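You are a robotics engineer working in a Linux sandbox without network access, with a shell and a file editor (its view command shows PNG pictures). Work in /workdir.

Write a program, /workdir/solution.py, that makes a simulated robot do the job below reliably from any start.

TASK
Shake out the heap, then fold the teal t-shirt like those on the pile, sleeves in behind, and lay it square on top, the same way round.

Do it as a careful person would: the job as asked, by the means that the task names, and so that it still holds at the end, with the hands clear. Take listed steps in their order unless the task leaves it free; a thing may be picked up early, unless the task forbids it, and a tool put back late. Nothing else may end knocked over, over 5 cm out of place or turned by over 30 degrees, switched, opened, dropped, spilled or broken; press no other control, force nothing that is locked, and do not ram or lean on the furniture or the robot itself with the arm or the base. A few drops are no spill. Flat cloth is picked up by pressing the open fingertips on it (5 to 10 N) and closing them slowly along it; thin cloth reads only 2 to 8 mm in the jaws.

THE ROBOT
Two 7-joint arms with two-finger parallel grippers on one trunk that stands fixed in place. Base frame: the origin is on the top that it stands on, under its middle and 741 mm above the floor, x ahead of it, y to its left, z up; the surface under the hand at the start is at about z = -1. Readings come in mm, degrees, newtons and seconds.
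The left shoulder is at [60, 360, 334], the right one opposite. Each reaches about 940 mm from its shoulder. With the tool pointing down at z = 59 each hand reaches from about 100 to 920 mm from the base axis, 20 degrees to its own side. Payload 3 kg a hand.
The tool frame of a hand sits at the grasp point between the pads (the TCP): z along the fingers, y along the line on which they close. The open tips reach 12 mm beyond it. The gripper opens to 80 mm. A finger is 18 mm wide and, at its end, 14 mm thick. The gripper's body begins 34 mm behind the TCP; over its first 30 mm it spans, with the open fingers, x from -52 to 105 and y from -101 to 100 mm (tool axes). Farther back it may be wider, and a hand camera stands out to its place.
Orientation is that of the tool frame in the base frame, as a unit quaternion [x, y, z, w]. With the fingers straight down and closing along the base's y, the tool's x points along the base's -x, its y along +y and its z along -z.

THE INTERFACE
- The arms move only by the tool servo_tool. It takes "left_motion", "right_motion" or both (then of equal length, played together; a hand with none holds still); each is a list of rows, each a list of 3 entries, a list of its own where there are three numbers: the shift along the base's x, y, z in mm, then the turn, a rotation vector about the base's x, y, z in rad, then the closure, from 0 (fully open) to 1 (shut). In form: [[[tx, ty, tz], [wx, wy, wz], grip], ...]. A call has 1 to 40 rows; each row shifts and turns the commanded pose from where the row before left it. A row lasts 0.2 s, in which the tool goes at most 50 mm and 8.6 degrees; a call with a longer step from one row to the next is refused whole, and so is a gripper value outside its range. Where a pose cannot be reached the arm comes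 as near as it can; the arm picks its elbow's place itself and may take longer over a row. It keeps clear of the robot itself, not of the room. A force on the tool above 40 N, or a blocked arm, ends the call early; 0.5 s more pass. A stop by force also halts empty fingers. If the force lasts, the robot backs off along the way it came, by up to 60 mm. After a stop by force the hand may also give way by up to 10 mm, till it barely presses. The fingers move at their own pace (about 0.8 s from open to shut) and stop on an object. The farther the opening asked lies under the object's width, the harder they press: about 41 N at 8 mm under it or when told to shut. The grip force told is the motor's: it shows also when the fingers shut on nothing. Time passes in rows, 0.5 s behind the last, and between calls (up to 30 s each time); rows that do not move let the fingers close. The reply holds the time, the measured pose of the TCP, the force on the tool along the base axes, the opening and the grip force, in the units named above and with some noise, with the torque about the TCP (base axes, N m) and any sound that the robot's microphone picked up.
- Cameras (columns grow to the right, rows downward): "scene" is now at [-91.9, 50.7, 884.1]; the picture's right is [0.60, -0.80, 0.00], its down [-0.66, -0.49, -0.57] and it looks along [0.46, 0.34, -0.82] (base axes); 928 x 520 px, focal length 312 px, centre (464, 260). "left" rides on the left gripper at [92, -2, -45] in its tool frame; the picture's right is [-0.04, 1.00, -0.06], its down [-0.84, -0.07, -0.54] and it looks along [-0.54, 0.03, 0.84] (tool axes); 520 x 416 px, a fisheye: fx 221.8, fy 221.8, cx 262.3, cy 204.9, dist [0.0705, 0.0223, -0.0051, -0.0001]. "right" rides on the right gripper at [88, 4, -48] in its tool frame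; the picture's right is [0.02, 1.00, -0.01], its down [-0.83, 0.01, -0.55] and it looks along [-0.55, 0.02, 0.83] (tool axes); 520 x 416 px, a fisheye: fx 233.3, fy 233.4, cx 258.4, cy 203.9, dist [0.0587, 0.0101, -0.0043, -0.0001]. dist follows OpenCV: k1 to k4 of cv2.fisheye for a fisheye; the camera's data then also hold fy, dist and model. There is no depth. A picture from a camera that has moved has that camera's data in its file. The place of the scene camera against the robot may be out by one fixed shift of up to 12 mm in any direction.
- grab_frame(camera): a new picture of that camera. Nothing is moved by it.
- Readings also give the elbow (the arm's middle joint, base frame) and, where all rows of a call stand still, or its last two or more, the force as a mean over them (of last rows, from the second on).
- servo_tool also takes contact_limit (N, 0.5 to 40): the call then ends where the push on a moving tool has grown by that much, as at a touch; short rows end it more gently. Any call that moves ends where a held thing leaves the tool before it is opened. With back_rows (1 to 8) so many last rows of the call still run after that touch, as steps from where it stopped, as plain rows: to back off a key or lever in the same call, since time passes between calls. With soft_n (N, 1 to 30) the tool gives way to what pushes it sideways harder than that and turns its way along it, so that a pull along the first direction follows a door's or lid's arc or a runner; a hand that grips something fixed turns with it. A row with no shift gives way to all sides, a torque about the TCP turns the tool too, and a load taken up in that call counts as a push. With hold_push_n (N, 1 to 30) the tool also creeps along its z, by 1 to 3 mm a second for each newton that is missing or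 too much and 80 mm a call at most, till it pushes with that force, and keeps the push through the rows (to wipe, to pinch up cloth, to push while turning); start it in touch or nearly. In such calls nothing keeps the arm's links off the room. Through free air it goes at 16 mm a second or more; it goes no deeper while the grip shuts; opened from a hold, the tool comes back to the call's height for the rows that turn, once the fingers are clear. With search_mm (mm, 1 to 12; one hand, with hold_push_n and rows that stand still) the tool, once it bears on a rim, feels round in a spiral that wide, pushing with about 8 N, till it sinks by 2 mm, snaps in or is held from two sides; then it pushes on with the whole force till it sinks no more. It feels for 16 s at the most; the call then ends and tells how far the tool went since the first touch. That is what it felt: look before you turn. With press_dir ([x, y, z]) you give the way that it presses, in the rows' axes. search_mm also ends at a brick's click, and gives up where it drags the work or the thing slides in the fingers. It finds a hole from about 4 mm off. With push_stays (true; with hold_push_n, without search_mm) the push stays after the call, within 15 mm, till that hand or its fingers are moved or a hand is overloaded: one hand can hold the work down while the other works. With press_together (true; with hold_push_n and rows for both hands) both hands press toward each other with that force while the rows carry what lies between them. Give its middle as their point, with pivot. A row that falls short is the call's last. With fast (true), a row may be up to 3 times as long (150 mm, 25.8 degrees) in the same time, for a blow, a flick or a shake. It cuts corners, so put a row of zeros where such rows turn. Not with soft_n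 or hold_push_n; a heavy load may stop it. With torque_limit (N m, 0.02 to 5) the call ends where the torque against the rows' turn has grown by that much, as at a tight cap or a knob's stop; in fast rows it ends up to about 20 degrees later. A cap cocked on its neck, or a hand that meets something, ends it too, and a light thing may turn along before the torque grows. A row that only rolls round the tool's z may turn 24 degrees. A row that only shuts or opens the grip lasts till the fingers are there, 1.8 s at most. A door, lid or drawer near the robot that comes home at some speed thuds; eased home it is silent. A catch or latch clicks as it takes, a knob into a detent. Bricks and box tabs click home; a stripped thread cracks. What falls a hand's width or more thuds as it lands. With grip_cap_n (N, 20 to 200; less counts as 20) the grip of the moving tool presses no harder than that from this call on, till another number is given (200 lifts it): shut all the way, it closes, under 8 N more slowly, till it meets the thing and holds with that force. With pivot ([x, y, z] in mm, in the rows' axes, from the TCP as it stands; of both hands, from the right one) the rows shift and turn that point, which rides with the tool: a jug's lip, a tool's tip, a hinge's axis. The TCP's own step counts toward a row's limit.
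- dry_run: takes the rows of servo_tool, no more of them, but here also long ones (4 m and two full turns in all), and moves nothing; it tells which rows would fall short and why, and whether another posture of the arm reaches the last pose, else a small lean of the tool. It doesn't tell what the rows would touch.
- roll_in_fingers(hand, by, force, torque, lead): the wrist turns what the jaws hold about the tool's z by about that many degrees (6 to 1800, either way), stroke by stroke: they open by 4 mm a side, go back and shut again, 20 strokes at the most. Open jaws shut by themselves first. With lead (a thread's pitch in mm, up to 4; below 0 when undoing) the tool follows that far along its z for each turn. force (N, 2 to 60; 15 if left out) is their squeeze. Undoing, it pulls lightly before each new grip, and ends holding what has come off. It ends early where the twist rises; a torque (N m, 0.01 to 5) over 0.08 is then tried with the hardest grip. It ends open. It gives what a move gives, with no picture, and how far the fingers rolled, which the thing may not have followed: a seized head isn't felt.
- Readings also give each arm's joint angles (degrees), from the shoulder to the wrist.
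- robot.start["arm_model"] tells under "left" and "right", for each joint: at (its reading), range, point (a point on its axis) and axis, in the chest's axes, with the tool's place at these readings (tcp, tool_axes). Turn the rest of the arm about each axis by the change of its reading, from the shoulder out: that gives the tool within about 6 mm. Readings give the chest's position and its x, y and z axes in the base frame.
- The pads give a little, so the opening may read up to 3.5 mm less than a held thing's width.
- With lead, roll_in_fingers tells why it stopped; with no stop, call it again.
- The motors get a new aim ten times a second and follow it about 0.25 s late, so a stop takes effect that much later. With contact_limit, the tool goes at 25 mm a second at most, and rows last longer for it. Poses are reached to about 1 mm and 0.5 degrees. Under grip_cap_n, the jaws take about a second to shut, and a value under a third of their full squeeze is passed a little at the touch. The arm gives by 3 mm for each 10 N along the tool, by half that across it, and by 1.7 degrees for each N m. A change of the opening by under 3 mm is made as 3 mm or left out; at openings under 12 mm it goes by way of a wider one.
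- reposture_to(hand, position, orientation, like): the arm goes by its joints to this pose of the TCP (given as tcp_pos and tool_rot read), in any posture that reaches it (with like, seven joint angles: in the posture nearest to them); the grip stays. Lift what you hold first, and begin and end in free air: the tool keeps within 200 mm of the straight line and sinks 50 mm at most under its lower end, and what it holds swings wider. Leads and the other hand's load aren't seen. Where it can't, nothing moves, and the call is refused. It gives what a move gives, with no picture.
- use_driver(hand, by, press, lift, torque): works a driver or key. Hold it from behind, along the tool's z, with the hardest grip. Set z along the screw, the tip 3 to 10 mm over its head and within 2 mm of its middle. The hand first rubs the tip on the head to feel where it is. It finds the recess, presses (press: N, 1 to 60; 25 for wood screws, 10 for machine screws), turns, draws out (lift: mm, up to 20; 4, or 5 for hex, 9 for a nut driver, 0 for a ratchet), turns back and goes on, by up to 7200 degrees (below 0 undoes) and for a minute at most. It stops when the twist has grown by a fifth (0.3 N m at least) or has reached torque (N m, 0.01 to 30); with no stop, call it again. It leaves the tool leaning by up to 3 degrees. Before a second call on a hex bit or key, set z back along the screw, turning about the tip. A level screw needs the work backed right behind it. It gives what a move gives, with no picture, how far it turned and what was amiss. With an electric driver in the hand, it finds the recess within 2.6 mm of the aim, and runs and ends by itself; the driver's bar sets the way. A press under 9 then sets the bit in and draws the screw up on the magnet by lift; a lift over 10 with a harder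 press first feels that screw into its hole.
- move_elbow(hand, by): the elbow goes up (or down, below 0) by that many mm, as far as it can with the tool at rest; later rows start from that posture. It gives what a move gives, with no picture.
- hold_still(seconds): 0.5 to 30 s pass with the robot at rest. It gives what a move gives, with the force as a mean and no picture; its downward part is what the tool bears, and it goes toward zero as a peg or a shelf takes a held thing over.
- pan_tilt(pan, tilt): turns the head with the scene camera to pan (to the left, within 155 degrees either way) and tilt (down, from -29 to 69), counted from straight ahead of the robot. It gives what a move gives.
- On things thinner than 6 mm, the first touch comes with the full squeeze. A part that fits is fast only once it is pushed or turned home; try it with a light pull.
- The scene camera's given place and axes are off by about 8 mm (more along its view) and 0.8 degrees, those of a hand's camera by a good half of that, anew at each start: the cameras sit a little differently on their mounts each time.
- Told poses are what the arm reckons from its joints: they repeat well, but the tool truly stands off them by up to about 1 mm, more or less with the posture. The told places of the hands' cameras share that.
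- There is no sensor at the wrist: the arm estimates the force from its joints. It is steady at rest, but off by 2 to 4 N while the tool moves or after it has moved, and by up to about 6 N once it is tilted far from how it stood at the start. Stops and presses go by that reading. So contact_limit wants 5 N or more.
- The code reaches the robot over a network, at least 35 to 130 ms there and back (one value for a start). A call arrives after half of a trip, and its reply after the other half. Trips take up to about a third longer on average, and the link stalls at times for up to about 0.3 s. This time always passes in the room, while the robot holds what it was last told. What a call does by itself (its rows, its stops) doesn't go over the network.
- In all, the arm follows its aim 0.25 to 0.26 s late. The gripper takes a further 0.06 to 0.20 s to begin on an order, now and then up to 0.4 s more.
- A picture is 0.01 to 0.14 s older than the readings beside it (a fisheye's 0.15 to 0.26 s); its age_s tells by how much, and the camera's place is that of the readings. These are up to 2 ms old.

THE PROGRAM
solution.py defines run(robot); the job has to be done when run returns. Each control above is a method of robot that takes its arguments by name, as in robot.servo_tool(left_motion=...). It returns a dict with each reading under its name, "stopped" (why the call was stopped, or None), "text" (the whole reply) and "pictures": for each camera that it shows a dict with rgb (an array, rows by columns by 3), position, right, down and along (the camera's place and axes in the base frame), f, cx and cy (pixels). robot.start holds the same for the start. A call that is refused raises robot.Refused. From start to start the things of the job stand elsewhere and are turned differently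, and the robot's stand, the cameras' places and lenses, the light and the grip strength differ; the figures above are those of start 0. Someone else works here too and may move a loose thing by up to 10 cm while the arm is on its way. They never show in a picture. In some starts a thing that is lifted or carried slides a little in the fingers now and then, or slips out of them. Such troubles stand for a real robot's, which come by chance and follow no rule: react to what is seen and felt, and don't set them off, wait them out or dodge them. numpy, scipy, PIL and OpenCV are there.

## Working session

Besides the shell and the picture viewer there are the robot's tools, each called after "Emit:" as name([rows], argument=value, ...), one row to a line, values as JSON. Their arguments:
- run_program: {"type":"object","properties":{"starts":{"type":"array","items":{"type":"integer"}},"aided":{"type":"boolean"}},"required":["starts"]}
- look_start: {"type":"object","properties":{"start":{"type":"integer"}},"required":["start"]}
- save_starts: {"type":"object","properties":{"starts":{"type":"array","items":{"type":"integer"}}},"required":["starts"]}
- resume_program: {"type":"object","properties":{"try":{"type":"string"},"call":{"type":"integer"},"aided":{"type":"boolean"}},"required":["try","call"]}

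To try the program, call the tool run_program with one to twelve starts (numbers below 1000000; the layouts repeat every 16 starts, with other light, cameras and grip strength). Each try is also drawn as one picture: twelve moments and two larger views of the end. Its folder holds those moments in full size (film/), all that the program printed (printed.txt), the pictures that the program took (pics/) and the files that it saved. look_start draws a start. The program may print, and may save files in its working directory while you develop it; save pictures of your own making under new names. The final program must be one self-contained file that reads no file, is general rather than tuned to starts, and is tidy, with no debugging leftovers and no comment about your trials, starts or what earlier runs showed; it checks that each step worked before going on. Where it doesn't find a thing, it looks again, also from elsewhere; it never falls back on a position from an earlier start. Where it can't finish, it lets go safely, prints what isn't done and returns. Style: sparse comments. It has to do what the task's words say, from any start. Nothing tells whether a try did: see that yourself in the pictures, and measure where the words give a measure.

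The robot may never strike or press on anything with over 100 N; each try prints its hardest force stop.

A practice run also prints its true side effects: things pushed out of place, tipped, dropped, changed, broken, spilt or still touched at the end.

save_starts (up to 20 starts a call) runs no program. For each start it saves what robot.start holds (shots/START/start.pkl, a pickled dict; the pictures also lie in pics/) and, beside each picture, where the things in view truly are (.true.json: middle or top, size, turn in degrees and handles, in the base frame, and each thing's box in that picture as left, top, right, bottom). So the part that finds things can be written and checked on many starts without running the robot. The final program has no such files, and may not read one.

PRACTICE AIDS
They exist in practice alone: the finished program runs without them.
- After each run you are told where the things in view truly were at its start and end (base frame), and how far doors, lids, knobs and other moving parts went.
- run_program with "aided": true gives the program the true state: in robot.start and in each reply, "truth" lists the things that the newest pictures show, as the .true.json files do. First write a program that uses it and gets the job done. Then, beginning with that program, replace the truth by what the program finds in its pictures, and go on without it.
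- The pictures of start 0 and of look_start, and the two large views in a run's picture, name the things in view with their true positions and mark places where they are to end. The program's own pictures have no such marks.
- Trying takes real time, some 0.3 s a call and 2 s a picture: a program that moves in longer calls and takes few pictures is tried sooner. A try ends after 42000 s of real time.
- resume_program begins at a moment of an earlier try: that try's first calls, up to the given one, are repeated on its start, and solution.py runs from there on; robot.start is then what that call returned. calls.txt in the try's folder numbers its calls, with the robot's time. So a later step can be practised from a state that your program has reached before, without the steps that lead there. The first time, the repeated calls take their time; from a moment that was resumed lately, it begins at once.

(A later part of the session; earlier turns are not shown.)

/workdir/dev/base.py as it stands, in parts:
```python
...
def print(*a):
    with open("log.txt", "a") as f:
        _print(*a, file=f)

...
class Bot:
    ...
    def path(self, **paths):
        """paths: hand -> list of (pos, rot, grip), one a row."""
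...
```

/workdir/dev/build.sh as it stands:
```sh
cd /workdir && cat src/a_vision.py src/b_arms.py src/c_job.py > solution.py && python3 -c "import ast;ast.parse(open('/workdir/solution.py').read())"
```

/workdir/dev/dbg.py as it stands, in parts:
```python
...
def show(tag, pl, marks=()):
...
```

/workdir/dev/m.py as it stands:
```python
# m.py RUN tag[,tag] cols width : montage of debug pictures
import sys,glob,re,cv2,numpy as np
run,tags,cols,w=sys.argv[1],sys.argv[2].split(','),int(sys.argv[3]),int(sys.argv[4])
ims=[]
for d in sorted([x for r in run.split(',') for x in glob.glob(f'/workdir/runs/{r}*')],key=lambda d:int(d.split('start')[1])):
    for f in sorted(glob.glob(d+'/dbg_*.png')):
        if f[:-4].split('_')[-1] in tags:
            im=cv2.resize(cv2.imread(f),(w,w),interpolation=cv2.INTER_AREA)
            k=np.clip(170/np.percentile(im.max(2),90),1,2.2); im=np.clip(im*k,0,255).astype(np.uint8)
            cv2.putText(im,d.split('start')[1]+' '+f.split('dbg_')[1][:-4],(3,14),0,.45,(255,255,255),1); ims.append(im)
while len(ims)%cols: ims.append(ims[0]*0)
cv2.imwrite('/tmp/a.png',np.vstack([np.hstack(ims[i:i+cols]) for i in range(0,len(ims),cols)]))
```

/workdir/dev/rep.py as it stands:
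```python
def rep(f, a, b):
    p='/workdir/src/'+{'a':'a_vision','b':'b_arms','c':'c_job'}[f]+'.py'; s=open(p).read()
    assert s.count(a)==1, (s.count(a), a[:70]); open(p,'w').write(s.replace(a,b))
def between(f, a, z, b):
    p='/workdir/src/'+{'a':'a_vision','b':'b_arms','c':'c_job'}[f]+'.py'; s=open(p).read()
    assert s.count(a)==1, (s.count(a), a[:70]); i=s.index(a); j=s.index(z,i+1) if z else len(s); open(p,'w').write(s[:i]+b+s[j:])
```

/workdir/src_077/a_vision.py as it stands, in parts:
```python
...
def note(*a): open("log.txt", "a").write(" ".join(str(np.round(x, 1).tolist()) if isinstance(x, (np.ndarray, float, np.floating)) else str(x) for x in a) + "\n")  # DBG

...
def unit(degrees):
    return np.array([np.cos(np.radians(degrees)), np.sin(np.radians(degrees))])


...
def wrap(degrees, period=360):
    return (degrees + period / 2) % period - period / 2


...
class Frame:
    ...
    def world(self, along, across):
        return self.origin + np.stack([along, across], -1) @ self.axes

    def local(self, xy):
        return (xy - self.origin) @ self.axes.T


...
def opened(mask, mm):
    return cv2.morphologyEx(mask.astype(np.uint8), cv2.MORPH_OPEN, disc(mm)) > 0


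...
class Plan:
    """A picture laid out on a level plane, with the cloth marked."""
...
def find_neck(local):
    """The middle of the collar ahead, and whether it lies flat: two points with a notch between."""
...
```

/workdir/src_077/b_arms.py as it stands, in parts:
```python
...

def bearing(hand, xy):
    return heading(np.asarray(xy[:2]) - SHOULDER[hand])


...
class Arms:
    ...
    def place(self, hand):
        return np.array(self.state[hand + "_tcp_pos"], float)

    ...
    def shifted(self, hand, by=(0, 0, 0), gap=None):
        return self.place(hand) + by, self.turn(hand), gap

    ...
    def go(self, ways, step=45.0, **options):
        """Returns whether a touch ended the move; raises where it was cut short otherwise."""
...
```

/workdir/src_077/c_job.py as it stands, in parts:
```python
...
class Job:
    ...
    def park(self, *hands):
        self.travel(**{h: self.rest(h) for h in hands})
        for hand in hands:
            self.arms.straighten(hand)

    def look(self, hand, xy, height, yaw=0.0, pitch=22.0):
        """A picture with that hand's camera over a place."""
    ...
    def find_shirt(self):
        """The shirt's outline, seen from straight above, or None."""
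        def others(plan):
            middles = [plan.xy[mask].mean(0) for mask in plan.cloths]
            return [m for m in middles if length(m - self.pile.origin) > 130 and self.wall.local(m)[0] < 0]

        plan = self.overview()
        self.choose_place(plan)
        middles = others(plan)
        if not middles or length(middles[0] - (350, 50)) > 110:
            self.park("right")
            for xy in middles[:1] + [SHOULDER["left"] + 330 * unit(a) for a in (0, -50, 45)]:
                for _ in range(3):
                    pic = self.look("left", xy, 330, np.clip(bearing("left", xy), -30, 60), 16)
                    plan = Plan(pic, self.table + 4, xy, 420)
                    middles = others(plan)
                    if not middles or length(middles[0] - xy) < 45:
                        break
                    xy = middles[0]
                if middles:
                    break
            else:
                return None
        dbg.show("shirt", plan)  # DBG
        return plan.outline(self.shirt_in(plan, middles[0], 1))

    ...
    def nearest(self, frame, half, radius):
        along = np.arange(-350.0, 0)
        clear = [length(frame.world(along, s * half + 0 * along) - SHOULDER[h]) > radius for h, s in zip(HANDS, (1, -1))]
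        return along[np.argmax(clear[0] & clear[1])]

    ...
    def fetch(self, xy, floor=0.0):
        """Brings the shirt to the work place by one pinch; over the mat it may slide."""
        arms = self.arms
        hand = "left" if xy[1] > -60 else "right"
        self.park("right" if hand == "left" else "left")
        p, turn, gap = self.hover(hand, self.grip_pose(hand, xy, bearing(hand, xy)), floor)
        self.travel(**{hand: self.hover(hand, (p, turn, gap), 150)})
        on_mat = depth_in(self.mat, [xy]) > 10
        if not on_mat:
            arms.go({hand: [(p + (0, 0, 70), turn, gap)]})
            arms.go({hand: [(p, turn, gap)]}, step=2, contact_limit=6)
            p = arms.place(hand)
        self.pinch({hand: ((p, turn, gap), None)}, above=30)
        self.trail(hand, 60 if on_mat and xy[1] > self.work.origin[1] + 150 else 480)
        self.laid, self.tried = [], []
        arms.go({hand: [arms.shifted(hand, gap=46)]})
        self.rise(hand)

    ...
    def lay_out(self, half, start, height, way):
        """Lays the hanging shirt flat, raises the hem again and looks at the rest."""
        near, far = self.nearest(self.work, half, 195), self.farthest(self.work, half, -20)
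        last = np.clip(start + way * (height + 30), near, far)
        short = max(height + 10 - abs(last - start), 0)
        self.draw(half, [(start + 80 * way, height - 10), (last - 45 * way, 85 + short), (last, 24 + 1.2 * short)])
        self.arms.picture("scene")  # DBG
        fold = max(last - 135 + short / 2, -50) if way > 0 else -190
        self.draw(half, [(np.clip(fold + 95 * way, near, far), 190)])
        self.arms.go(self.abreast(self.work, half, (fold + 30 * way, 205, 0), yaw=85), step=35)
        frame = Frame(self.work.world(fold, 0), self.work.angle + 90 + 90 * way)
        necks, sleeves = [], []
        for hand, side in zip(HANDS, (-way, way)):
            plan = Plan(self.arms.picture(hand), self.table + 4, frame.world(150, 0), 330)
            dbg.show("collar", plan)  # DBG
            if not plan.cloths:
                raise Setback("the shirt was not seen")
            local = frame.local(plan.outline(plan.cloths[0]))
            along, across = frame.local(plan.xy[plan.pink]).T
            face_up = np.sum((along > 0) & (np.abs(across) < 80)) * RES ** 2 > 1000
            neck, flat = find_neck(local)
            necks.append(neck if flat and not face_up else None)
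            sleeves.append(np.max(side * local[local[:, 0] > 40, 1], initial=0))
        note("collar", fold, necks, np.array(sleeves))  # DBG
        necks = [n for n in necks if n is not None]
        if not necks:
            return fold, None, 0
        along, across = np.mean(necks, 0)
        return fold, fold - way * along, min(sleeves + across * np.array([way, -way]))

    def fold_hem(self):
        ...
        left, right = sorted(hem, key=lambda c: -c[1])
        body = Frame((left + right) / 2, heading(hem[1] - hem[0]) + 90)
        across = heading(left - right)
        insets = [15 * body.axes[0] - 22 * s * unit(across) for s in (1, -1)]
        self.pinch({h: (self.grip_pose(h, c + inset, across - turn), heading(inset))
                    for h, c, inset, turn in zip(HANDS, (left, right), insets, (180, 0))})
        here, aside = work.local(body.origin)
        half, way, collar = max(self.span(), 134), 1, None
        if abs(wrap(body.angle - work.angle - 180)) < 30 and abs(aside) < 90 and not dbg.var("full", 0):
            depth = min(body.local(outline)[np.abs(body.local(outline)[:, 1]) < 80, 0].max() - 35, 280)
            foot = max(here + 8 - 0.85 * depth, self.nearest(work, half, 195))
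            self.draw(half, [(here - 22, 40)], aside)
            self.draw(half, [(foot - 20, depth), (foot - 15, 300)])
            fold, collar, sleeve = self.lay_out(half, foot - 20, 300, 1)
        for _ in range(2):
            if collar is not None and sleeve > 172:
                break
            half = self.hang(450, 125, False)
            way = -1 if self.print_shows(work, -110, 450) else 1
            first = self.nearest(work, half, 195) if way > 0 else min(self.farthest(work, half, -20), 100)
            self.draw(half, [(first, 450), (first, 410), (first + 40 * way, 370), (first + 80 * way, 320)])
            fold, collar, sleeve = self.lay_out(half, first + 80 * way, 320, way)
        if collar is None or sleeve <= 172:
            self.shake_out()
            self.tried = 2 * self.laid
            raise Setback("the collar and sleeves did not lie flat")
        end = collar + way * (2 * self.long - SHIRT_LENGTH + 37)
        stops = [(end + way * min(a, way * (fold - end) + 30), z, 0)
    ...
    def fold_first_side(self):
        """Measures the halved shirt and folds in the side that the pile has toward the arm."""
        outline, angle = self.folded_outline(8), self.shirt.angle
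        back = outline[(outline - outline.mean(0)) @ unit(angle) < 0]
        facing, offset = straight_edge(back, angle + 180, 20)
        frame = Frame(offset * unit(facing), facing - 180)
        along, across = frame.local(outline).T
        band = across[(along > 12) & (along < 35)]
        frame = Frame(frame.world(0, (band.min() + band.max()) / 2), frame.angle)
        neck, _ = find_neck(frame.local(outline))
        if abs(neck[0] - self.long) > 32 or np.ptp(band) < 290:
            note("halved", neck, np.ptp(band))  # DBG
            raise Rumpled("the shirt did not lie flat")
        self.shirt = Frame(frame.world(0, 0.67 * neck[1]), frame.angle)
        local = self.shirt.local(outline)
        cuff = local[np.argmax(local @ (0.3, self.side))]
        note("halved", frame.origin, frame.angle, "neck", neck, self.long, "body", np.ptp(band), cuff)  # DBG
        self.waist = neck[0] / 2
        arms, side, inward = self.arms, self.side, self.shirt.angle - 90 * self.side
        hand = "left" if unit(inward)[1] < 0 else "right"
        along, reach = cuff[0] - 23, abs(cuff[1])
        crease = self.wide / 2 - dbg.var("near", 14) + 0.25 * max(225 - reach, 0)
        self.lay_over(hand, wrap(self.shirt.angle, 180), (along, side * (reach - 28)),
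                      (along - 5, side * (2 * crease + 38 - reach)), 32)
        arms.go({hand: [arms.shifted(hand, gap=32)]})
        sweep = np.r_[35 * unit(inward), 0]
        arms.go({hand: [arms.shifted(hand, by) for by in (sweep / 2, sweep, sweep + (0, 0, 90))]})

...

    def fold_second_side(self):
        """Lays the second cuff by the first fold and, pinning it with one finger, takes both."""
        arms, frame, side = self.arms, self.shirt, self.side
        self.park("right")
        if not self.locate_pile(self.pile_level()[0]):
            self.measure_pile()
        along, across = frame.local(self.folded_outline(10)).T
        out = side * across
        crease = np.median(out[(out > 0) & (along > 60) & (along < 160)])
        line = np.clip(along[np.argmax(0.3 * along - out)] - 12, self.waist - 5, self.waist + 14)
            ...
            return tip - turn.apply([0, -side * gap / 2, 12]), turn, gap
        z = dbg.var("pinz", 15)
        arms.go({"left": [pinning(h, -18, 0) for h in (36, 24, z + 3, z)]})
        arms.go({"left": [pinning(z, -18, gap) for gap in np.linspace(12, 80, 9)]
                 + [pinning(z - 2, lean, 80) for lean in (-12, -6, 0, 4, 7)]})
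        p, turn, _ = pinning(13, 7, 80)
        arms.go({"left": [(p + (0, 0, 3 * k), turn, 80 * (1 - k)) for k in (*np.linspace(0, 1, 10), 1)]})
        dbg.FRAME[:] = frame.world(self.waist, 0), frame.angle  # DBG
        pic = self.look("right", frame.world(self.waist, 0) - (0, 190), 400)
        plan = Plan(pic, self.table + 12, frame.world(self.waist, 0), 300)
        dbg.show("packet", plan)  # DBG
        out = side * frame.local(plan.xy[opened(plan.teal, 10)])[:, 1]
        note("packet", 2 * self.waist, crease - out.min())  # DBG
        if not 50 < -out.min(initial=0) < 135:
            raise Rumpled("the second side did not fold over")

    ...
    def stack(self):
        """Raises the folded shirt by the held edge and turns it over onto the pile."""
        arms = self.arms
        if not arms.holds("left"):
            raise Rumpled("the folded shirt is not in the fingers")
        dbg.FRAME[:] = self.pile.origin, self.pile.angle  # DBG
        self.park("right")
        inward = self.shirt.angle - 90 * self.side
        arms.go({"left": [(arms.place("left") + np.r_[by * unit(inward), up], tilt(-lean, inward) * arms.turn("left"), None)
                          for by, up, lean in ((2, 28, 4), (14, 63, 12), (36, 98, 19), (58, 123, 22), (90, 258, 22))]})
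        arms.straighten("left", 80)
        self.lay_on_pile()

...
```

View /tmp/a.png

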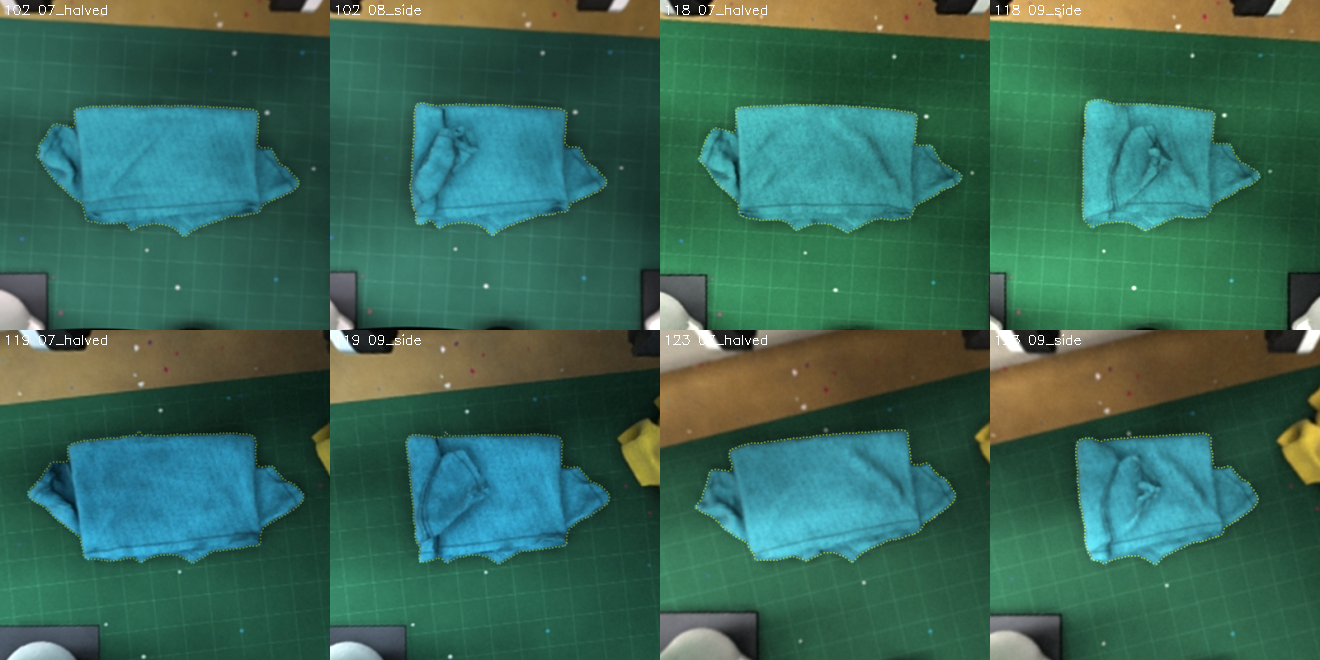

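```bash
cd /workdir; python3 - <<'EOF'
import glob,re,numpy as np
rows=[]
for f in sorted(glob.glob('runs/06[2-6]*/log.txt')+glob.glob('runs/077*/log.txt')):
    L=open(f).read().splitlines()
    ih=[i for i,l in enumerate(L) if l.startswith('halved') and 'body' in l]
    ic=[i for i,l in enumerate(L) if l.startswith('crease')]
    if not ih or not ic or ic[-1]<ih[-1]: continue
    v=[float(x) for x in re.findall(r'-?\d+\.\d+',L[ih[-1]])]
    seg=L[ih[-1]:ic[-1]]
    p=[l for l in seg if 'pinch<lay_over' in l]; e=[l for l in seg if '.lay_over<' in l]
    if not p or not e: continue
    g=float(re.search(r' g([\d.]+)',p[-1])[1])
    xy=lambda l:np.array(list(map(float,re.search(r'l\[(-?\d+), (-?\d+)',l).groups())))
    a=np.radians(v[2]); n=np.array([-np.sin(a),np.cos(a)])
    s=-((xy(p[-1])-v[:2])@n-0.67*v[4]); en=-((xy(e[0])-v[:2])@n-0.67*v[4])
    c1=float(L[ic[-1]].split()[1])
    rows.append((g,f[5:-8],v[7],-v[8],s,en,c1,c1-(s+en)/2))
for r in sorted(rows): print('%.1f %s along%d reach%d from%d to%d c1 %d excess %d'%r)
EOF
```

```text
1.8 077_start119 along98 reach246 from199 to-44 c1 105 excess 27
1.9 065_start102 along89 reach220 from173 to-19 c1 99 excess 22
2.1 065_start96 along127 reach249 from203 to-51 c1 88 excess 12
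2.3 077_start112 along126 reach227 from180 to-35 c1 81 excess 9
2.3 077_start115 along108 reach234 from187 to-39 c1 75 excess 1
2.6 066_start104 along116 reach236 from190 to-44 c1 78 excess 5
2.7 063_start68 along115 reach228 from180 to-33 c1 86 excess 12
2.7 066_start111 along120 reach228 from181 to-34 c1 77 excess 3
2.7 077_start114 along109 reach233 from186 to-37 c1 79 excess 5
2.8 065_start103 along124 reach232 from186 to-34 c1 79 excess 3
2.8 065_start99 along97 reach224 from178 to-24 c1 75 excess -1
2.8 077_start118 along102 reach228 from180 to-34 c1 72 excess 0
2.9 063_start91 along99 reach226 from179 to-31 c1 73 excess 0
2.9 066_start105 along112 reach230 from183 to-38 c1 79 excess 7
3.0 063_start89 along111 reach227 from179 to-32 c1 76 excess 3
3.0 065_start93 along103 reach221 from173 to-17 c1 82 excess 4
3.0 065_start97 along100 reach235 from188 to-34 c1 84 excess 7
3.0 066_start108 along119 reach245 from199 to-51 c1 76 excess 2
3.0 066_start110 along128 reach238 from191 to-44 c1 73 excess 0
3.1 063_start88 along108 reach230 from183 to-36 c1 80 excess 6
3.1 077_start113 along134 reach237 from190 to-35 c1 80 excess 2
3.1 077_start120 along113 reach226 from179 to-31 c1 82 excess 8
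3.1 077_start123 along106 reach232 from184 to-39 c1 83 excess 10
3.2 065_start100 along109 reach230 from183 to-30 c1 81 excess 4
3.2 066_start107 along98 reach224 from175 to-30 c1 78 excess 6
3.2 077_start121 along120 reach241 from194 to-50 c1 81 excess 9
3.3 063_start71 along100 reach221 from174 to-27 c1 77 excess 4
3.3 065_start98 along119 reach225 from177 to-26 c1 80 excess 4
3.4 066_start106 along125 reach232 from186 to-40 c1 73 excess 0
3.4 066_start109 along112 reach232 from185 to-38 c1 77 excess 3
3.4 077_start116 along123 reach218 from172 to-10 c1 77 excess -3
3.4 077_start126 along103 reach224 from177 to-29 c1 82 excess 8
3.5 063_start70 along129 reach236 from189 to-44 c1 78 excess 5
3.6 063_start87 along120 reach230 from184 to-35 c1 77 excess 2
3.6 065_start101 along132 reach231 from185 to-30 c1 75 excess -2
3.6 077_start117 along119 reach231 from184 to-35 c1 76 excess 1
3.7 063_start83 along102 reach207 from159 to-10 c1 73 excess -1
3.9 065_start92 along100 reach217 from169 to-16 c1 83 excess 7
4.8 063_start90 along124 reach238 from191 to-45 c1 65 excess -7
6.2 065_start94 along122 reach245 from197 to-43 c1 87 excess 9
7.2 063_start84 along148 reach192 from146 to2 c1 73 excess -1
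7.2 063_start85 along142 reach193 from146 to0 c1 67 excess -6
7.3 063_start86 along148 reach197 from150 to-6 c1 63 excess -8
```

```bash
cd /workdir; python3 - <<'EOF'
import sys; sys.path.insert(0,'dev')
from rep import *
rep('c','''        arms.go({hand: [arms.shifted(hand, gap=32)]})
        sweep = np.r_[35 * unit(inward), 0]
''','''        along, out = self.seen_beside(hand, 0, 20)
        slack = out[(along > 25) & (along < 70)].max(initial=0) - crease
        note("jaws", crease + slack)  # DBG
        if slack > 14:
            arms.go({hand: [arms.shifted(hand, np.r_[min(2 * slack - 10, 60) * unit(inward), 0])]}, step=15)
        arms.go({hand: [arms.shifted(hand, gap=32)]})
        sweep = np.r_[35 * unit(inward), 0]
''')
rep('c','''    def fold_second_side(self):
''','''    def seen_beside(self, hand, along, height):
        """The shirt's points, along it and out to its first side, as the free hand sees them."""
        frame, free = self.shirt, other(hand)
        xy = frame.world(along, frame.local(self.arms.place(hand)[:2])[1]) + (0, 230 if free == "left" else -230)
        plan = Plan(self.look(free, xy, 400), self.table + height, frame.world(self.waist, 0), 300)
        dbg.show("packet", plan)  # DBG
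        self.park(free)
        return (frame.local(plan.xy[opened(plan.teal, 10)]) * (1, self.side)).T

    def fold_second_side(self):
''')
between('c','''        pic = self.look("right", frame.world(self.waist, 0) - (0, 190), 400)''','''        note("packet"''','''        _, out = self.seen_beside("left", self.waist, 12)
''')
rep('c','''        self.park("right")
        inward = self.shirt.angle''','''        inward = self.shirt.angle''')
s=open('src/c_job.py').read()
s=s.replace('self.park("right" if hand == "left" else "left")','self.park(other(hand))')
open('src/c_job.py','w').write(s)
rep('b','''def bearing(hand, xy):''','''def other(hand):
    return "right" if hand == "left" else "left"


def bearing(hand, xy):''')
EOF
sed -n '/def fold_second_side/,/def on_pile/p' src/c_job.py | tail -14; cat dev/rep.py
```

```text
        arms.go({"left": [pinning(h, -18, 0) for h in (36, 24, z + 3, z)]})
        arms.go({"left": [pinning(z, -18, gap) for gap in np.linspace(12, 80, 9)]
                 + [pinning(z - 2, lean, 80) for lean in (-12, -6, 0, 4, 7)]})
        p, turn, _ = pinning(13, 7, 80)
        arms.go({"left": [(p + (0, 0, 3 * k), turn, 80 * (1 - k)) for k in (*np.linspace(0, 1, 10), 1)]})
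        dbg.FRAME[:] = frame.world(self.waist, 0), frame.angle  # DBG
        _, out = self.seen_beside("left", self.waist, 12)
        note("packet", 2 * self.waist, crease - out.min())  # DBG
        if not 50 < -out.min(initial=0) < 135:
            raise Rumpled("the second side did not fold over")

    # ---- stacking

    def on_pile(self, along, out, height, lean, gap=None):
def rep(f, a, b):
    p='/workdir/src/'+{'a':'a_vision','b':'b_arms','c':'c_job'}[f]+'.py'; s=open(p).read()
    assert s.count(a)==1, (s.count(a), a[:70]); open(p,'w').write(s.replace(a,b))
def between(f, a, z, b):
    p='/workdir/src/'+{'a':'a_vision','b':'b_arms','c':'c_job'}[f]+'.py'; s=open(p).read()
    assert s.count(a)==1, (s.count(a), a[:70]); i=s.index(a); j=s.index(z,i+1) if z else len(s); open(p,'w').write(s[:i]+b+s[j:])
```

```bash
cd /workdir; python3 - <<'EOF'
import sys; sys.path.insert(0,'dev')
from rep import *
rep('c','''            first = self.nearest(work, half, 195) if way > 0''','''            if dbg.var("full", 0) == 2: way = -1  # DBG
            first = self.nearest(work, half, 195) if way > 0''')
rep('c','''            neck, flat = find_neck(local)
''','''            if dbg.var("full", 0) == 2: face_up = False  # DBG
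            neck, flat = find_neck(local)
''')
rep('c','''        if abs(wrap(body.angle - work.angle - 180)) < 30 and abs(aside) < 90 and not dbg.var("full", 0):''','''        if dbg.var("full", 0): aside = 999  # DBG
        if abs(wrap(body.angle - work.angle - 180)) < 30 and abs(aside) < 90:''')
EOF
echo '{"setbacks":[1],"pin":[77],"near":{"119":10},"full":{"129":2,"132":2,"135":2},"stop":{"129":6,"132":6,"135":6,"119":5,"102":5}}' > dev/vars.json; bash dev/build.sh
```

```text
(no output)
```

Emit:
run_program(starts=[102,119,122,124,125,127,129,132,135], aided=true)

```text
start 102: the program ran to its end; ended at 231 s after 107 calls; force stops 0; side effects: class tee is still touched; picture: runs/078_start102/film.png
truly, at the start (base frame, mm): teal t-shirt middle [467.0, 244.0, 26.0], its own corners (two of the hem, then the upper outer ends) [[388.0, 254.0, -5.0], [461.0, 248.0, -5.0], [497.0, 137.0, -5.0], [428.0, 330.0, -5.0]], the middle of its top edge [545.0, 205.0, -1.0], 21% lying open; centre cap middle [418.0, 514.0, 13.0], turned 86.0 degrees; dial nut middle [422.0, 574.0, 11.0], turned 86.0 degrees; hour hand middle [367.0, 503.0, 11.0], turned 176.0 degrees; clock movement middle [496.0, 584.0, 26.0], turned -94.0 degrees; rubber washer middle [426.0, 634.0, 10.0], turned 86.0 degrees; clock parts board middle [400.0, 546.0, 3.0], turned -94.0 degrees; minute hand middle [375.0, 616.0, 11.0], turned 176.0 degrees; hour marker middle [326.0, 570.0, 10.0], turned 86.0 degrees; hour marker middle [323.0, 531.0, 10.0], turned 86.0 degrees; quarter marker middle [328.0, 610.0, 10.0], turned 86.0 degrees; quarter marker middle [320.0, 491.0, 10.0], turned 86.0 degrees; hour marker middle [331.0, 650.0, 10.0], turned 86.0 degrees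; hour marker middle [318.0, 451.0, 10.0], turned 86.0 degrees; hour marker middle [284.0, 573.0, 10.0], turned 86.0 degrees; hour marker middle [281.0, 533.0, 10.0], turned 86.0 degrees
truly, at the end (base frame, mm): teal t-shirt middle [367.0, 49.0, 9.0], its own corners (two of the hem, then the upper outer ends) [[268.0, 109.0, 11.0], [303.0, -12.0, 6.0], [333.0, 98.0, 17.0], [374.0, 32.0, 13.0]], the middle of its top edge [253.0, 65.0, -4.0], 24% lying open; yellow towel middle [426.0, -442.0, 18.0], its own corners [[331.0, -398.0, 16.0], [386.0, -503.0, -5.0], [526.0, -432.0, -5.0], [370.0, -372.0, -5.0]], 19% lying open; hour marker middle [318.0, 451.0, 10.0], turned 86.0 degrees; hour marker middle [276.0, 453.0, 10.0], turned 86.0 degrees; quarter marker middle [320.0, 491.0, 10.0], turned 86.0 degrees; quarter marker middle [279.0, 493.0, 10.0], turned 86.0 degrees; hour hand middle [367.0, 503.0, 11.0], turned 176.0 degrees; centre cap middle [418.0, 514.0, 13.0], turned 86.0 degrees; hour marker middle [323.0, 531.0, 10.0], turned 86.0 degrees; hour marker middle [281.0, 533.0, 10.0], turned 86.0 degrees; clock parts board middle [400.0, 546.0, 3.0], turned -94.0 degrees

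start 119: the program ran to its end; ended at 254 s after 114 calls; force stops 0; side effects: class tee is still touched; picture: runs/078_start119/film.png
truly, at the start (base frame, mm): teal t-shirt middle [375.0, 449.0, 28.0], its own corners (two of the hem, then the upper outer ends) [[299.0, 426.0, -2.0], [368.0, 451.0, -2.0], [446.0, 365.0, -3.0], [304.0, 511.0, -3.0]], the middle of its top edge [462.0, 447.0, 2.0], 21% lying open; hour marker middle [212.0, 636.0, 12.0], turned 96.0 degrees; centre cap middle [300.0, 717.0, 15.0], turned 96.0 degrees; hour hand middle [252.0, 697.0, 13.0], turned -174.0 degrees; hour marker middle [170.0, 632.0, 12.0], turned 96.0 degrees; quarter marker middle [208.0, 676.0, 12.0], turned 96.0 degrees; quarter marker middle [166.0, 671.0, 12.0], turned 96.0 degrees; hour marker middle [203.0, 716.0, 12.0], turned 96.0 degrees; clock parts board middle [277.0, 744.0, 5.0], turned -84.0 degrees; dial nut middle [293.0, 776.0, 14.0], turned 96.0 degrees; clock movement middle [364.0, 799.0, 28.0], turned -84.0 degrees; yellow towel middle [476.0, -223.0, 21.0], its own corners [[374.0, -197.0, 18.0], [447.0, -290.0, -3.0], [573.0, -196.0, -3.0], [408.0, -165.0, -3.0]], 19% lying open; hour marker middle [162.0, 711.0, 12.0], turned 96.0 degrees; hour marker middle [199.0, 755.0, 12.0], turned 96.0 degrees
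truly, at the end (base frame, mm): teal t-shirt middle [394.0, 154.0, 12.0], its own corners (two of the hem, then the upper outer ends) [[284.0, 198.0, 10.0], [331.0, 147.0, 6.0], [358.0, 208.0, 25.0], [400.0, 106.0, 14.0]], the middle of its top edge [281.0, 156.0, 2.0], 23% lying open; yellow towel middle [476.0, -223.0, 21.0], its own corners [[374.0, -197.0, 18.0], [447.0, -290.0, -3.0], [573.0, -196.0, -3.0], [408.0, -165.0, -3.0]], 19% lying open

start 122: the program ran to its end; ended at 303 s after 144 calls; force stops 0; side effects: none; picture: runs/078_start122/film.png
truly, at the start (base frame, mm): teal t-shirt middle [332.0, 378.0, 22.0], its own corners (two of the hem, then the upper outer ends) [[256.0, 353.0, -9.0], [324.0, 380.0, -9.0], [405.0, 295.0, -9.0], [259.0, 438.0, -9.0]], the middle of its top edge [418.0, 377.0, -5.0], 21% lying open; centre cap middle [214.0, 629.0, 9.0], turned 98.0 degrees; clock movement middle [275.0, 713.0, 22.0], turned -82.0 degrees; dial nut middle [205.0, 688.0, 7.0], turned 98.0 degrees; hour hand middle [167.0, 607.0, 7.0], turned -172.0 degrees; hour marker middle [130.0, 545.0, 6.0], turned 98.0 degrees; clock parts board middle [190.0, 655.0, -1.0], turned -82.0 degrees; quarter marker middle [124.0, 585.0, 6.0], turned 98.0 degrees; hour marker middle [118.0, 624.0, 6.0], turned 98.0 degrees; rubber washer middle [197.0, 747.0, 6.0], turned 98.0 degrees; hour marker middle [88.0, 539.0, 6.0], turned 98.0 degrees; hour marker middle [112.0, 664.0, 6.0], turned 98.0 degrees; quarter marker middle [82.0, 578.0, 6.0], turned 98.0 degrees; minute hand middle [150.0, 719.0, 7.0], turned -172.0 degrees
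truly, at the end (base frame, mm): teal t-shirt middle [-111.0, 662.0, 31.0], its own corners (two of the hem, then the upper outer ends) [[-39.0, 748.0, 40.0], [-21.0, 619.0, 31.0], [-92.0, 709.0, 25.0], [-79.0, 644.0, 27.0]], the middle of its top edge [-2.0, 681.0, 30.0], 28% lying open; folded teal t-shirt middle [-93.0, 653.0, 14.0]; folded teal t-shirt middle [-88.0, 660.0, -2.0]; hour marker middle [59.0, 737.0, 6.0], turned 98.0 degrees; quarter marker middle [65.0, 697.0, 6.0], turned 98.0 degrees; hour marker middle [70.0, 658.0, 6.0], turned 98.0 degrees; hour marker middle [76.0, 618.0, 6.0], turned 98.0 degrees; hour marker middle [100.0, 743.0, 6.0], turned 98.0 degrees; quarter marker middle [106.0, 703.0, 6.0], turned 98.0 degrees; hour marker middle [112.0, 664.0, 6.0], turned 98.0 degrees; quarter marker middle [82.0, 578.0, 6.0], turned 98.0 degrees; yellow towel middle [424.0, -305.0, 14.0], its own corners [[321.0, -281.0, 12.0], [397.0, -373.0, -9.0], [519.0, -274.0, -9.0], [354.0, -248.0, -9.0]], 19% lying open; hour marker middle [118.0, 624.0, 6.0], turned 98.0 degrees; hour marker middle [88.0, 539.0, 6.0], turned 98.0 degrees; quarter marker middle [124.0, 585.0, 6.0], turned 98.0 degrees; minute hand middle [150.0, 719.0, 7.0], turned -172.0 degrees
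The shirt lies folded on the pile.

start 124: the program ran to its end; ended at 305 s after 148 calls; force stops 0; side effects: none; picture: runs/078_start124/film.png
truly, at the start (base frame, mm): teal t-shirt middle [369.0, 353.0, 30.0], its own corners (two of the hem, then the upper outer ends) [[294.0, 326.0, 0.0], [361.0, 355.0, 0.0], [443.0, 272.0, -1.0], [295.0, 411.0, -1.0]], the middle of its top edge [455.0, 354.0, 3.0], 20% lying open; centre cap middle [293.0, 626.0, 17.0], turned 94.0 degrees; hour marker middle [202.0, 550.0, 14.0], turned 94.0 degrees; hour hand middle [244.0, 609.0, 15.0], turned -176.0 degrees; quarter marker middle [199.0, 590.0, 14.0], turned 94.0 degrees; hour marker middle [160.0, 547.0, 14.0], turned 94.0 degrees; hour marker middle [197.0, 630.0, 14.0], turned 94.0 degrees; quarter marker middle [158.0, 587.0, 14.0], turned 94.0 degrees; dial nut middle [289.0, 686.0, 16.0], turned 94.0 degrees; clock parts board middle [271.0, 655.0, 7.0], turned -86.0 degrees; clock movement middle [361.0, 706.0, 30.0], turned -86.0 degrees; hour marker middle [155.0, 627.0, 14.0], turned 94.0 degrees; hour marker middle [194.0, 669.0, 14.0], turned 94.0 degrees; hour marker middle [152.0, 667.0, 14.0], turned 94.0 degrees; rubber washer middle [285.0, 746.0, 14.0], turned 94.0 degrees; quarter marker middle [191.0, 709.0, 14.0], turned 94.0 degrees
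truly, at the end (base frame, mm): teal t-shirt middle [-25.0, 656.0, 41.0], its own corners (two of the hem, then the upper outer ends) [[64.0, 716.0, 35.0], [67.0, 623.0, 38.0], [-25.0, 707.0, 28.0], [4.0, 595.0, 39.0]], the middle of its top edge [78.0, 679.0, 40.0], 24% lying open; folded teal t-shirt middle [-14.0, 653.0, 22.0]; folded teal t-shirt middle [-9.0, 660.0, 6.0]; hour marker middle [146.0, 746.0, 14.0], turned 94.0 degrees; quarter marker middle [149.0, 706.0, 14.0], turned 94.0 degrees; hour marker middle [152.0, 667.0, 14.0], turned 94.0 degrees; hour marker middle [155.0, 627.0, 14.0], turned 94.0 degrees; hour marker middle [188.0, 749.0, 14.0], turned 94.0 degrees; quarter marker middle [191.0, 709.0, 14.0], turned 94.0 degrees; hour marker middle [194.0, 669.0, 14.0], turned 94.0 degrees; quarter marker middle [158.0, 587.0, 14.0], turned 94.0 degrees; hour marker middle [197.0, 630.0, 14.0], turned 94.0 degrees; yellow towel middle [430.0, -320.0, 23.0], its own corners [[330.0, -287.0, 22.0], [398.0, -386.0, -1.0], [527.0, -297.0, -1.0], [365.0, -257.0, -1.0]], 19% lying open; hour marker middle [160.0, 547.0, 14.0], turned 94.0 degrees; quarter marker middle [199.0, 590.0, 14.0], turned 94.0 degrees; minute hand middle [236.0, 721.0, 15.0], turned -176.0 degrees
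The shirt lies folded on the pile.

start 125: the program ran to its end; ended at 301 s after 144 calls; force stops 0; side effects: none; picture: runs/078_start125/film.png
truly, at the start (base frame, mm): teal t-shirt middle [387.0, 326.0, 28.0], its own corners (two of the hem, then the upper outer ends) [[309.0, 343.0, -2.0], [381.0, 332.0, -2.0], [407.0, 218.0, -3.0], [355.0, 415.0, -3.0]], the middle of its top edge [461.0, 282.0, 1.0], 21% lying open; hour marker middle [262.0, 551.0, 12.0], turned 83.0 degrees; hour marker middle [221.0, 556.0, 12.0], turned 83.0 degrees; quarter marker middle [267.0, 591.0, 12.0], turned 83.0 degrees; quarter marker middle [225.0, 596.0, 12.0], turned 83.0 degrees; hour hand middle [314.0, 601.0, 13.0], turned 173.0 degrees; centre cap middle [366.0, 610.0, 15.0], turned 83.0 degrees; hour marker middle [271.0, 631.0, 12.0], turned 83.0 degrees; hour marker middle [230.0, 636.0, 12.0], turned 83.0 degrees; clock parts board middle [349.0, 642.0, 5.0], turned -97.0 degrees; hour marker middle [276.0, 671.0, 12.0], turned 83.0 degrees; dial nut middle [373.0, 669.0, 14.0], turned 83.0 degrees; hour marker middle [234.0, 675.0, 12.0], turned 83.0 degrees; quarter marker middle [281.0, 710.0, 12.0], turned 83.0 degrees; clock movement middle [447.0, 676.0, 28.0], turned -97.0 degrees
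truly, at the end (base frame, mm): teal t-shirt middle [48.0, 633.0, 37.0], its own corners (two of the hem, then the upper outer ends) [[145.0, 677.0, 34.0], [101.0, 588.0, 38.0], [90.0, 687.0, 28.0], [52.0, 577.0, 38.0]], the middle of its top edge [150.0, 601.0, 36.0], 24% lying open; folded teal t-shirt middle [60.0, 629.0, 19.0]; hour marker middle [234.0, 675.0, 12.0], turned 83.0 degrees; hour marker middle [230.0, 636.0, 12.0], turned 83.0 degrees; quarter marker middle [239.0, 715.0, 12.0], turned 83.0 degrees; quarter marker middle [225.0, 596.0, 12.0], turned 83.0 degrees; hour marker middle [244.0, 755.0, 12.0], turned 83.0 degrees; hour marker middle [221.0, 556.0, 12.0], turned 83.0 degrees; hour marker middle [276.0, 671.0, 12.0], turned 83.0 degrees; hour marker middle [271.0, 631.0, 12.0], turned 83.0 degrees; quarter marker middle [281.0, 710.0, 12.0], turned 83.0 degrees; yellow towel middle [325.0, -346.0, 21.0], its own corners [[232.0, -297.0, 18.0], [282.0, -404.0, -3.0], [425.0, -341.0, -3.0], [272.0, -273.0, -3.0]], 19% lying open; quarter marker middle [267.0, 591.0, 12.0], turned 83.0 degrees; hour marker middle [285.0, 750.0, 12.0], turned 83.0 degrees; hour marker middle [262.0, 551.0, 12.0], turned 83.0 degrees; hour hand middle [314.0, 601.0, 13.0], turned 173.0 degrees
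The shirt lies folded on the pile.

start 127: the program ran to its end; ended at 303 s after 139 calls; force stops 0; side effects: none; picture: runs/078_start127/film.png
truly, at the start (base frame, mm): teal t-shirt middle [418.0, 235.0, 30.0], its own corners (two of the hem, then the upper outer ends) [[339.0, 243.0, -1.0], [412.0, 239.0, -1.0], [451.0, 129.0, -1.0], [376.0, 319.0, -1.0]], the middle of its top edge [497.0, 199.0, 3.0], 21% lying open; rubber washer middle [379.0, 569.0, 14.0], turned 82.0 degrees; dial nut middle [371.0, 509.0, 15.0], turned 82.0 degrees; minute hand middle [327.0, 554.0, 15.0], turned 172.0 degrees; clock movement middle [446.0, 514.0, 30.0], turned -98.0 degrees; hour marker middle [286.0, 592.0, 14.0], turned 82.0 degrees; quarter marker middle [280.0, 552.0, 14.0], turned 82.0 degrees; centre cap middle [363.0, 450.0, 17.0], turned 82.0 degrees; hour marker middle [275.0, 512.0, 14.0], turned 82.0 degrees; clock parts board middle [347.0, 482.0, 7.0], turned -98.0 degrees; hour hand middle [312.0, 442.0, 15.0], turned 172.0 degrees; hour marker middle [269.0, 473.0, 14.0], turned 82.0 degrees; hour marker middle [244.0, 597.0, 14.0], turned 82.0 degrees; quarter marker middle [239.0, 558.0, 14.0], turned 82.0 degrees; hour marker middle [233.0, 518.0, 14.0], turned 82.0 degrees; quarter marker middle [264.0, 433.0, 14.0], turned 82.0 degrees
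truly, at the end (base frame, mm): teal t-shirt middle [40.0, 571.0, 39.0], its own corners (two of the hem, then the upper outer ends) [[140.0, 618.0, 33.0], [107.0, 513.0, 40.0], [82.0, 617.0, 30.0], [48.0, 543.0, 39.0]], the middle of its top edge [149.0, 562.0, 38.0], 28% lying open; folded teal t-shirt middle [60.0, 569.0, 21.0]; folded teal t-shirt middle [67.0, 575.0, 6.0]; hour marker middle [244.0, 597.0, 14.0], turned 82.0 degrees; quarter marker middle [239.0, 557.0, 14.0], turned 82.0 degrees; hour marker middle [233.0, 518.0, 14.0], turned 82.0 degrees; yellow towel middle [280.0, -487.0, 22.0], its own corners [[189.0, -433.0, 20.0], [234.0, -543.0, -1.0], [380.0, -487.0, -1.0], [230.0, -412.0, -1.0]], 19% lying open; hour marker middle [228.0, 478.0, 14.0], turned 82.0 degrees; hour marker middle [286.0, 591.0, 14.0], turned 82.0 degrees; quarter marker middle [280.0, 552.0, 14.0], turned 82.0 degrees; hour marker middle [275.0, 512.0, 14.0], turned 82.0 degrees; quarter marker middle [222.0, 439.0, 14.0], turned 82.0 degrees; hour marker middle [269.0, 472.0, 14.0], turned 82.0 degrees; hour marker middle [217.0, 399.0, 14.0], turned 82.0 degrees; minute hand middle [327.0, 554.0, 15.0], turned 172.0 degrees; quarter marker middle [264.0, 433.0, 14.0], turned 82.0 degrees
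The shirt lies folded on the pile.

start 129: the program ran to its end; ended at 188 s after 96 calls; force stops 0; side effects: none; picture: runs/078_start129/film.png
truly, at the start (base frame, mm): teal t-shirt middle [388.0, 414.0, 27.0], its own corners (two of the hem, then the upper outer ends) [[314.0, 386.0, -4.0], [380.0, 416.0, -4.0], [465.0, 336.0, -4.0], [312.0, 471.0, -4.0]], the middle of its top edge [474.0, 419.0, 0.0], 21% lying open; centre cap middle [272.0, 620.0, 14.0], turned 96.0 degrees; clock movement middle [336.0, 703.0, 26.0], turned -84.0 degrees; dial nut middle [265.0, 680.0, 12.0], turned 96.0 degrees; hour hand middle [224.0, 600.0, 12.0], turned -174.0 degrees; clock parts board middle [249.0, 648.0, 3.0], turned -84.0 degrees; rubber washer middle [259.0, 739.0, 11.0], turned 96.0 degrees; quarter marker middle [180.0, 580.0, 10.0], turned 96.0 degrees; hour marker middle [184.0, 540.0, 10.0], turned 96.0 degrees; hour marker middle [176.0, 619.0, 10.0], turned 96.0 degrees; hour marker middle [171.0, 659.0, 10.0], turned 96.0 degrees; minute hand middle [211.0, 713.0, 12.0], turned -174.0 degrees; quarter marker middle [138.0, 575.0, 10.0], turned 96.0 degrees; hour marker middle [143.0, 535.0, 10.0], turned 96.0 degrees; quarter marker middle [167.0, 699.0, 10.0], turned 96.0 degrees; hour marker middle [162.0, 739.0, 10.0], turned 96.0 degrees
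truly, at the end (base frame, mm): teal t-shirt middle [394.0, 61.0, 1.0], its own corners (two of the hem, then the upper outer ends) [[198.0, 199.0, 20.0], [203.0, -92.0, 18.0], [534.0, -126.0, 7.0], [498.0, 291.0, 3.0]], the middle of its top edge [540.0, 57.0, -4.0], 80% lying open; yellow towel middle [448.0, -320.0, 19.0], its own corners [[346.0, -293.0, 17.0], [418.0, -387.0, -4.0], [544.0, -293.0, -4.0], [379.0, -261.0, -4.0]], 19% lying open
Setback in shaking out and halving the shirt: the collar and sleeves did not lie flat
Not done: shaking out and halving the shirt, folding the first side, folding the second side, laying it on the pile, squaring it, smoothing it

start 132: the program ran to its end; ended at 244 s after 117 calls; force stops 0; side effects: none; picture: runs/078_start132/film.png
truly, at the start (base frame, mm): teal t-shirt middle [389.0, 273.0, 24.0], its own corners (two of the hem, then the upper outer ends) [[312.0, 253.0, -6.0], [381.0, 275.0, -6.0], [456.0, 186.0, -6.0], [320.0, 338.0, -6.0]], the middle of its top edge [475.0, 267.0, -2.0], 21% lying open; hour marker middle [356.0, 462.0, 8.0], turned 82.0 degrees; hour marker middle [314.0, 468.0, 8.0], turned 82.0 degrees; quarter marker middle [362.0, 502.0, 8.0], turned 82.0 degrees; quarter marker middle [320.0, 508.0, 8.0], turned 82.0 degrees; hour marker middle [367.0, 541.0, 8.0], turned 82.0 degrees; hour marker middle [326.0, 547.0, 8.0], turned 82.0 degrees; hour hand middle [409.0, 510.0, 10.0], turned 172.0 degrees; hour marker middle [373.0, 581.0, 8.0], turned 82.0 degrees; hour marker middle [332.0, 587.0, 8.0], turned 82.0 degrees; centre cap middle [461.0, 517.0, 12.0], turned 82.0 degrees; clock parts board middle [445.0, 550.0, 1.0], turned -98.0 degrees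; quarter marker middle [379.0, 620.0, 8.0], turned 82.0 degrees; quarter marker middle [337.0, 626.0, 8.0], turned 82.0 degrees; dial nut middle [470.0, 577.0, 10.0], turned 82.0 degrees; folded teal t-shirt middle [159.0, 564.0, 22.0]
truly, at the end (base frame, mm): teal t-shirt middle [145.0, 559.0, 56.0], its own corners (two of the hem, then the upper outer ends) [[207.0, 541.0, 32.0], [210.0, 598.0, 36.0], [177.0, 542.0, 93.0], [178.0, 629.0, 36.0]], the middle of its top edge [241.0, 558.0, 34.0], 18% lying open; folded teal t-shirt middle [159.0, 564.0, 21.0]; folded teal t-shirt middle [165.0, 569.0, 2.0]; quarter marker middle [337.0, 626.0, 8.0], turned 82.0 degrees; hour marker middle [332.0, 587.0, 8.0], turned 82.0 degrees; hour marker middle [326.0, 547.0, 8.0], turned 82.0 degrees; quarter marker middle [379.0, 620.0, 8.0], turned 82.0 degrees; hour marker middle [373.0, 581.0, 8.0], turned 82.0 degrees; quarter marker middle [320.0, 508.0, 8.0], turned 82.0 degrees; hour marker middle [367.0, 541.0, 8.0], turned 82.0 degrees; minute hand middle [426.0, 622.0, 10.0], turned 172.0 degrees; yellow towel middle [392.0, -437.0, 17.0], its own corners [[301.0, -385.0, 14.0], [347.0, -494.0, -7.0], [492.0, -435.0, -7.0], [341.0, -362.0, -7.0]], 19% lying open; hour marker middle [314.0, 468.0, 8.0], turned 82.0 degrees; quarter marker middle [362.0, 502.0, 8.0], turned 82.0 degrees; clock parts board middle [445.0, 550.0, 1.0], turned -98.0 degrees; hour hand middle [409.0, 510.0, 10.0], turned 172.0 degrees

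start 135: the program ran to its end; ended at 121 s after 60 calls; force stops 0; side effects: none; picture: runs/078_start135/film.png
truly, at the start (base frame, mm): teal t-shirt middle [375.0, 449.0, 28.0], its own corners (two of the hem, then the upper outer ends) [[299.0, 426.0, -2.0], [368.0, 451.0, -2.0], [446.0, 365.0, -3.0], [304.0, 511.0, -3.0]], the middle of its top edge [462.0, 447.0, 2.0], 21% lying open; yellow towel middle [476.0, -223.0, 21.0], its own corners [[374.0, -197.0, 18.0], [447.0, -290.0, -3.0], [573.0, -196.0, -3.0], [408.0, -165.0, -3.0]], 19% lying open; centre cap middle [300.0, 717.0, 15.0], turned 96.0 degrees; hour marker middle [212.0, 636.0, 12.0], turned 96.0 degrees; hour hand middle [252.0, 697.0, 13.0], turned -174.0 degrees; quarter marker middle [208.0, 676.0, 12.0], turned 96.0 degrees; hour marker middle [170.0, 632.0, 12.0], turned 96.0 degrees; clock movement middle [364.0, 799.0, 28.0], turned -84.0 degrees; dial nut middle [293.0, 776.0, 14.0], turned 96.0 degrees; clock parts board middle [277.0, 744.0, 5.0], turned -84.0 degrees; hour marker middle [203.0, 716.0, 12.0], turned 96.0 degrees; quarter marker middle [166.0, 671.0, 12.0], turned 96.0 degrees; hour marker middle [162.0, 711.0, 12.0], turned 96.0 degrees; hour marker middle [199.0, 755.0, 12.0], turned 96.0 degrees
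truly, at the end (base frame, mm): teal t-shirt middle [319.0, 166.0, 5.0], its own corners (two of the hem, then the upper outer ends) [[476.0, 329.0, 5.0], [509.0, 33.0, 7.0], [259.0, -77.0, 6.0], [244.0, 345.0, 4.0]], the middle of its top edge [357.0, 151.0, 4.0], 62% lying open; yellow towel middle [476.0, -223.0, 21.0], its own corners [[374.0, -197.0, 18.0], [447.0, -290.0, -3.0], [573.0, -196.0, -3.0], [408.0, -165.0, -3.0]], 19% lying open
Setback in shaking out and halving the shirt: an arm fell short of its pose
Not done: shaking out and halving the shirt, folding the first side, folding the second side, laying it on the pile, squaring it, smoothing it
```

```bash
cd /workdir; python3 dev/r.py 078; python3 dev/m.py 078 packet 6 220
```

```text
== 102 stop=5 full=0 near=14 pin=77
    chk65/0 taut192 taut200 taut199 slv[242,223] neck[224,-8] jaws84 c1=80[125,241] pk224x167
== 119 stop=5 full=0 near=10 pin=77
    chk100/0 taut208 taut209 slv[249,236] neck[226,-5] jaws124 c1=86[124,247] pk226x168
== 122 stop=9 full=0 near=14 pin=77
    chk100/0 taut204 taut205 slv[226,250] neck[215,7] jaws86 c1=85[114,238] pk215x168
    print 1 -68 shown 88 over 35 top 38 | (-105,35)(-109,-108)(103,-116)(67,51) top 87 tip(12,50) neck(94,-57)
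    print 2 2 shown 96 over 20 top 24 | (-104,101)(-106,-73)(100,-73)(73,108) top 67 tip(18,57) neck(97,10)
    print 1 1 shown 97 over 20 top 16 | (-106,102)(-108,-76)(97,-77)(76,108) top 58 tip(17,57) neck(99,10)
== 124 stop=9 full=0 near=14 pin=77
    chk71/0 taut207 taut210 slv[223,248] neck[218,5] jaws94 c1=64[104,239] pk218x141
    print 2 -14 shown 97 over 14 top 41 | (-102,61)(-115,-87)(94,-96)(93,41) top 81 tip(-7,48) neck(86,-33)
    print 1 15 shown 94 over 15 top 39 | (-103,67)(-114,-75)(98,-80)(86,65) top 87 tip(-8,44) neck(86,-3)
    print 1 16 shown 98 over 9 top 24 | (-108,72)(-115,-75)(96,-78)(92,65) top 61 tip(-7,46) neck(88,0)
== 125 stop=9 full=0 near=14 pin=77
    chk62/0 taut213 taut214 slv[232,223] neck[211,0] jaws2 c1=78[114,222] pk211x158
    print 6 -43 shown 93 over 24 top 39 | (-115,-96)(108,-104)(70,45)(-94,52) top 85 tip(17,55) neck(86,-56)
    print 7 -1 shown 90 over 17 top 29 | (-112,-78)(94,-81)(87,63)(-95,86) top 76 tip(17,55) neck(90,-15)
    print 4 -0 shown 94 over 10 top 18 | (-112,-82)(88,-88)(83,76)(-98,87) top 58 tip(19,56) neck(91,-19)
== 127 stop=9 full=0 near=14 pin=77
    chk100/0 taut210 taut214 slv[259,226] neck[216,-1] jaws0 c1=79[103,247] pk216x168
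    print -2 -42 shown 97 over 34 top 39 | (-116,56)(-110,-105)(100,-105)(79,77) top 84 tip(21,47) neck(91,-33)
    print -5 -6 shown 97 over 24 top 33 | (-115,84)(-115,-84)(97,-81)(79,92) top 76 tip(20,46) neck(92,2)
    print -6 -8 shown 98 over 21 top 20 | (-121,82)(-112,-91)(95,-84)(81,92) top 58 tip(21,47) neck(92,-1)
== 129 stop=6 full=2
    chk93/0 taut210 taut212 slv[213,151] slv[221,152] taut143 taut136 !!SETBACK the collar and sleeves did not lie flat 
== 132 stop=6 full=2 near=14 pin=77
    chk96/0 taut207 taut203 slv[222,188] neck[219,-7] jaws117 c1=50[111,233] pk219x151
== 135 stop=6
    chk98/0 taut209 taut204 !!SETBACK an arm fell short of its pose 
```

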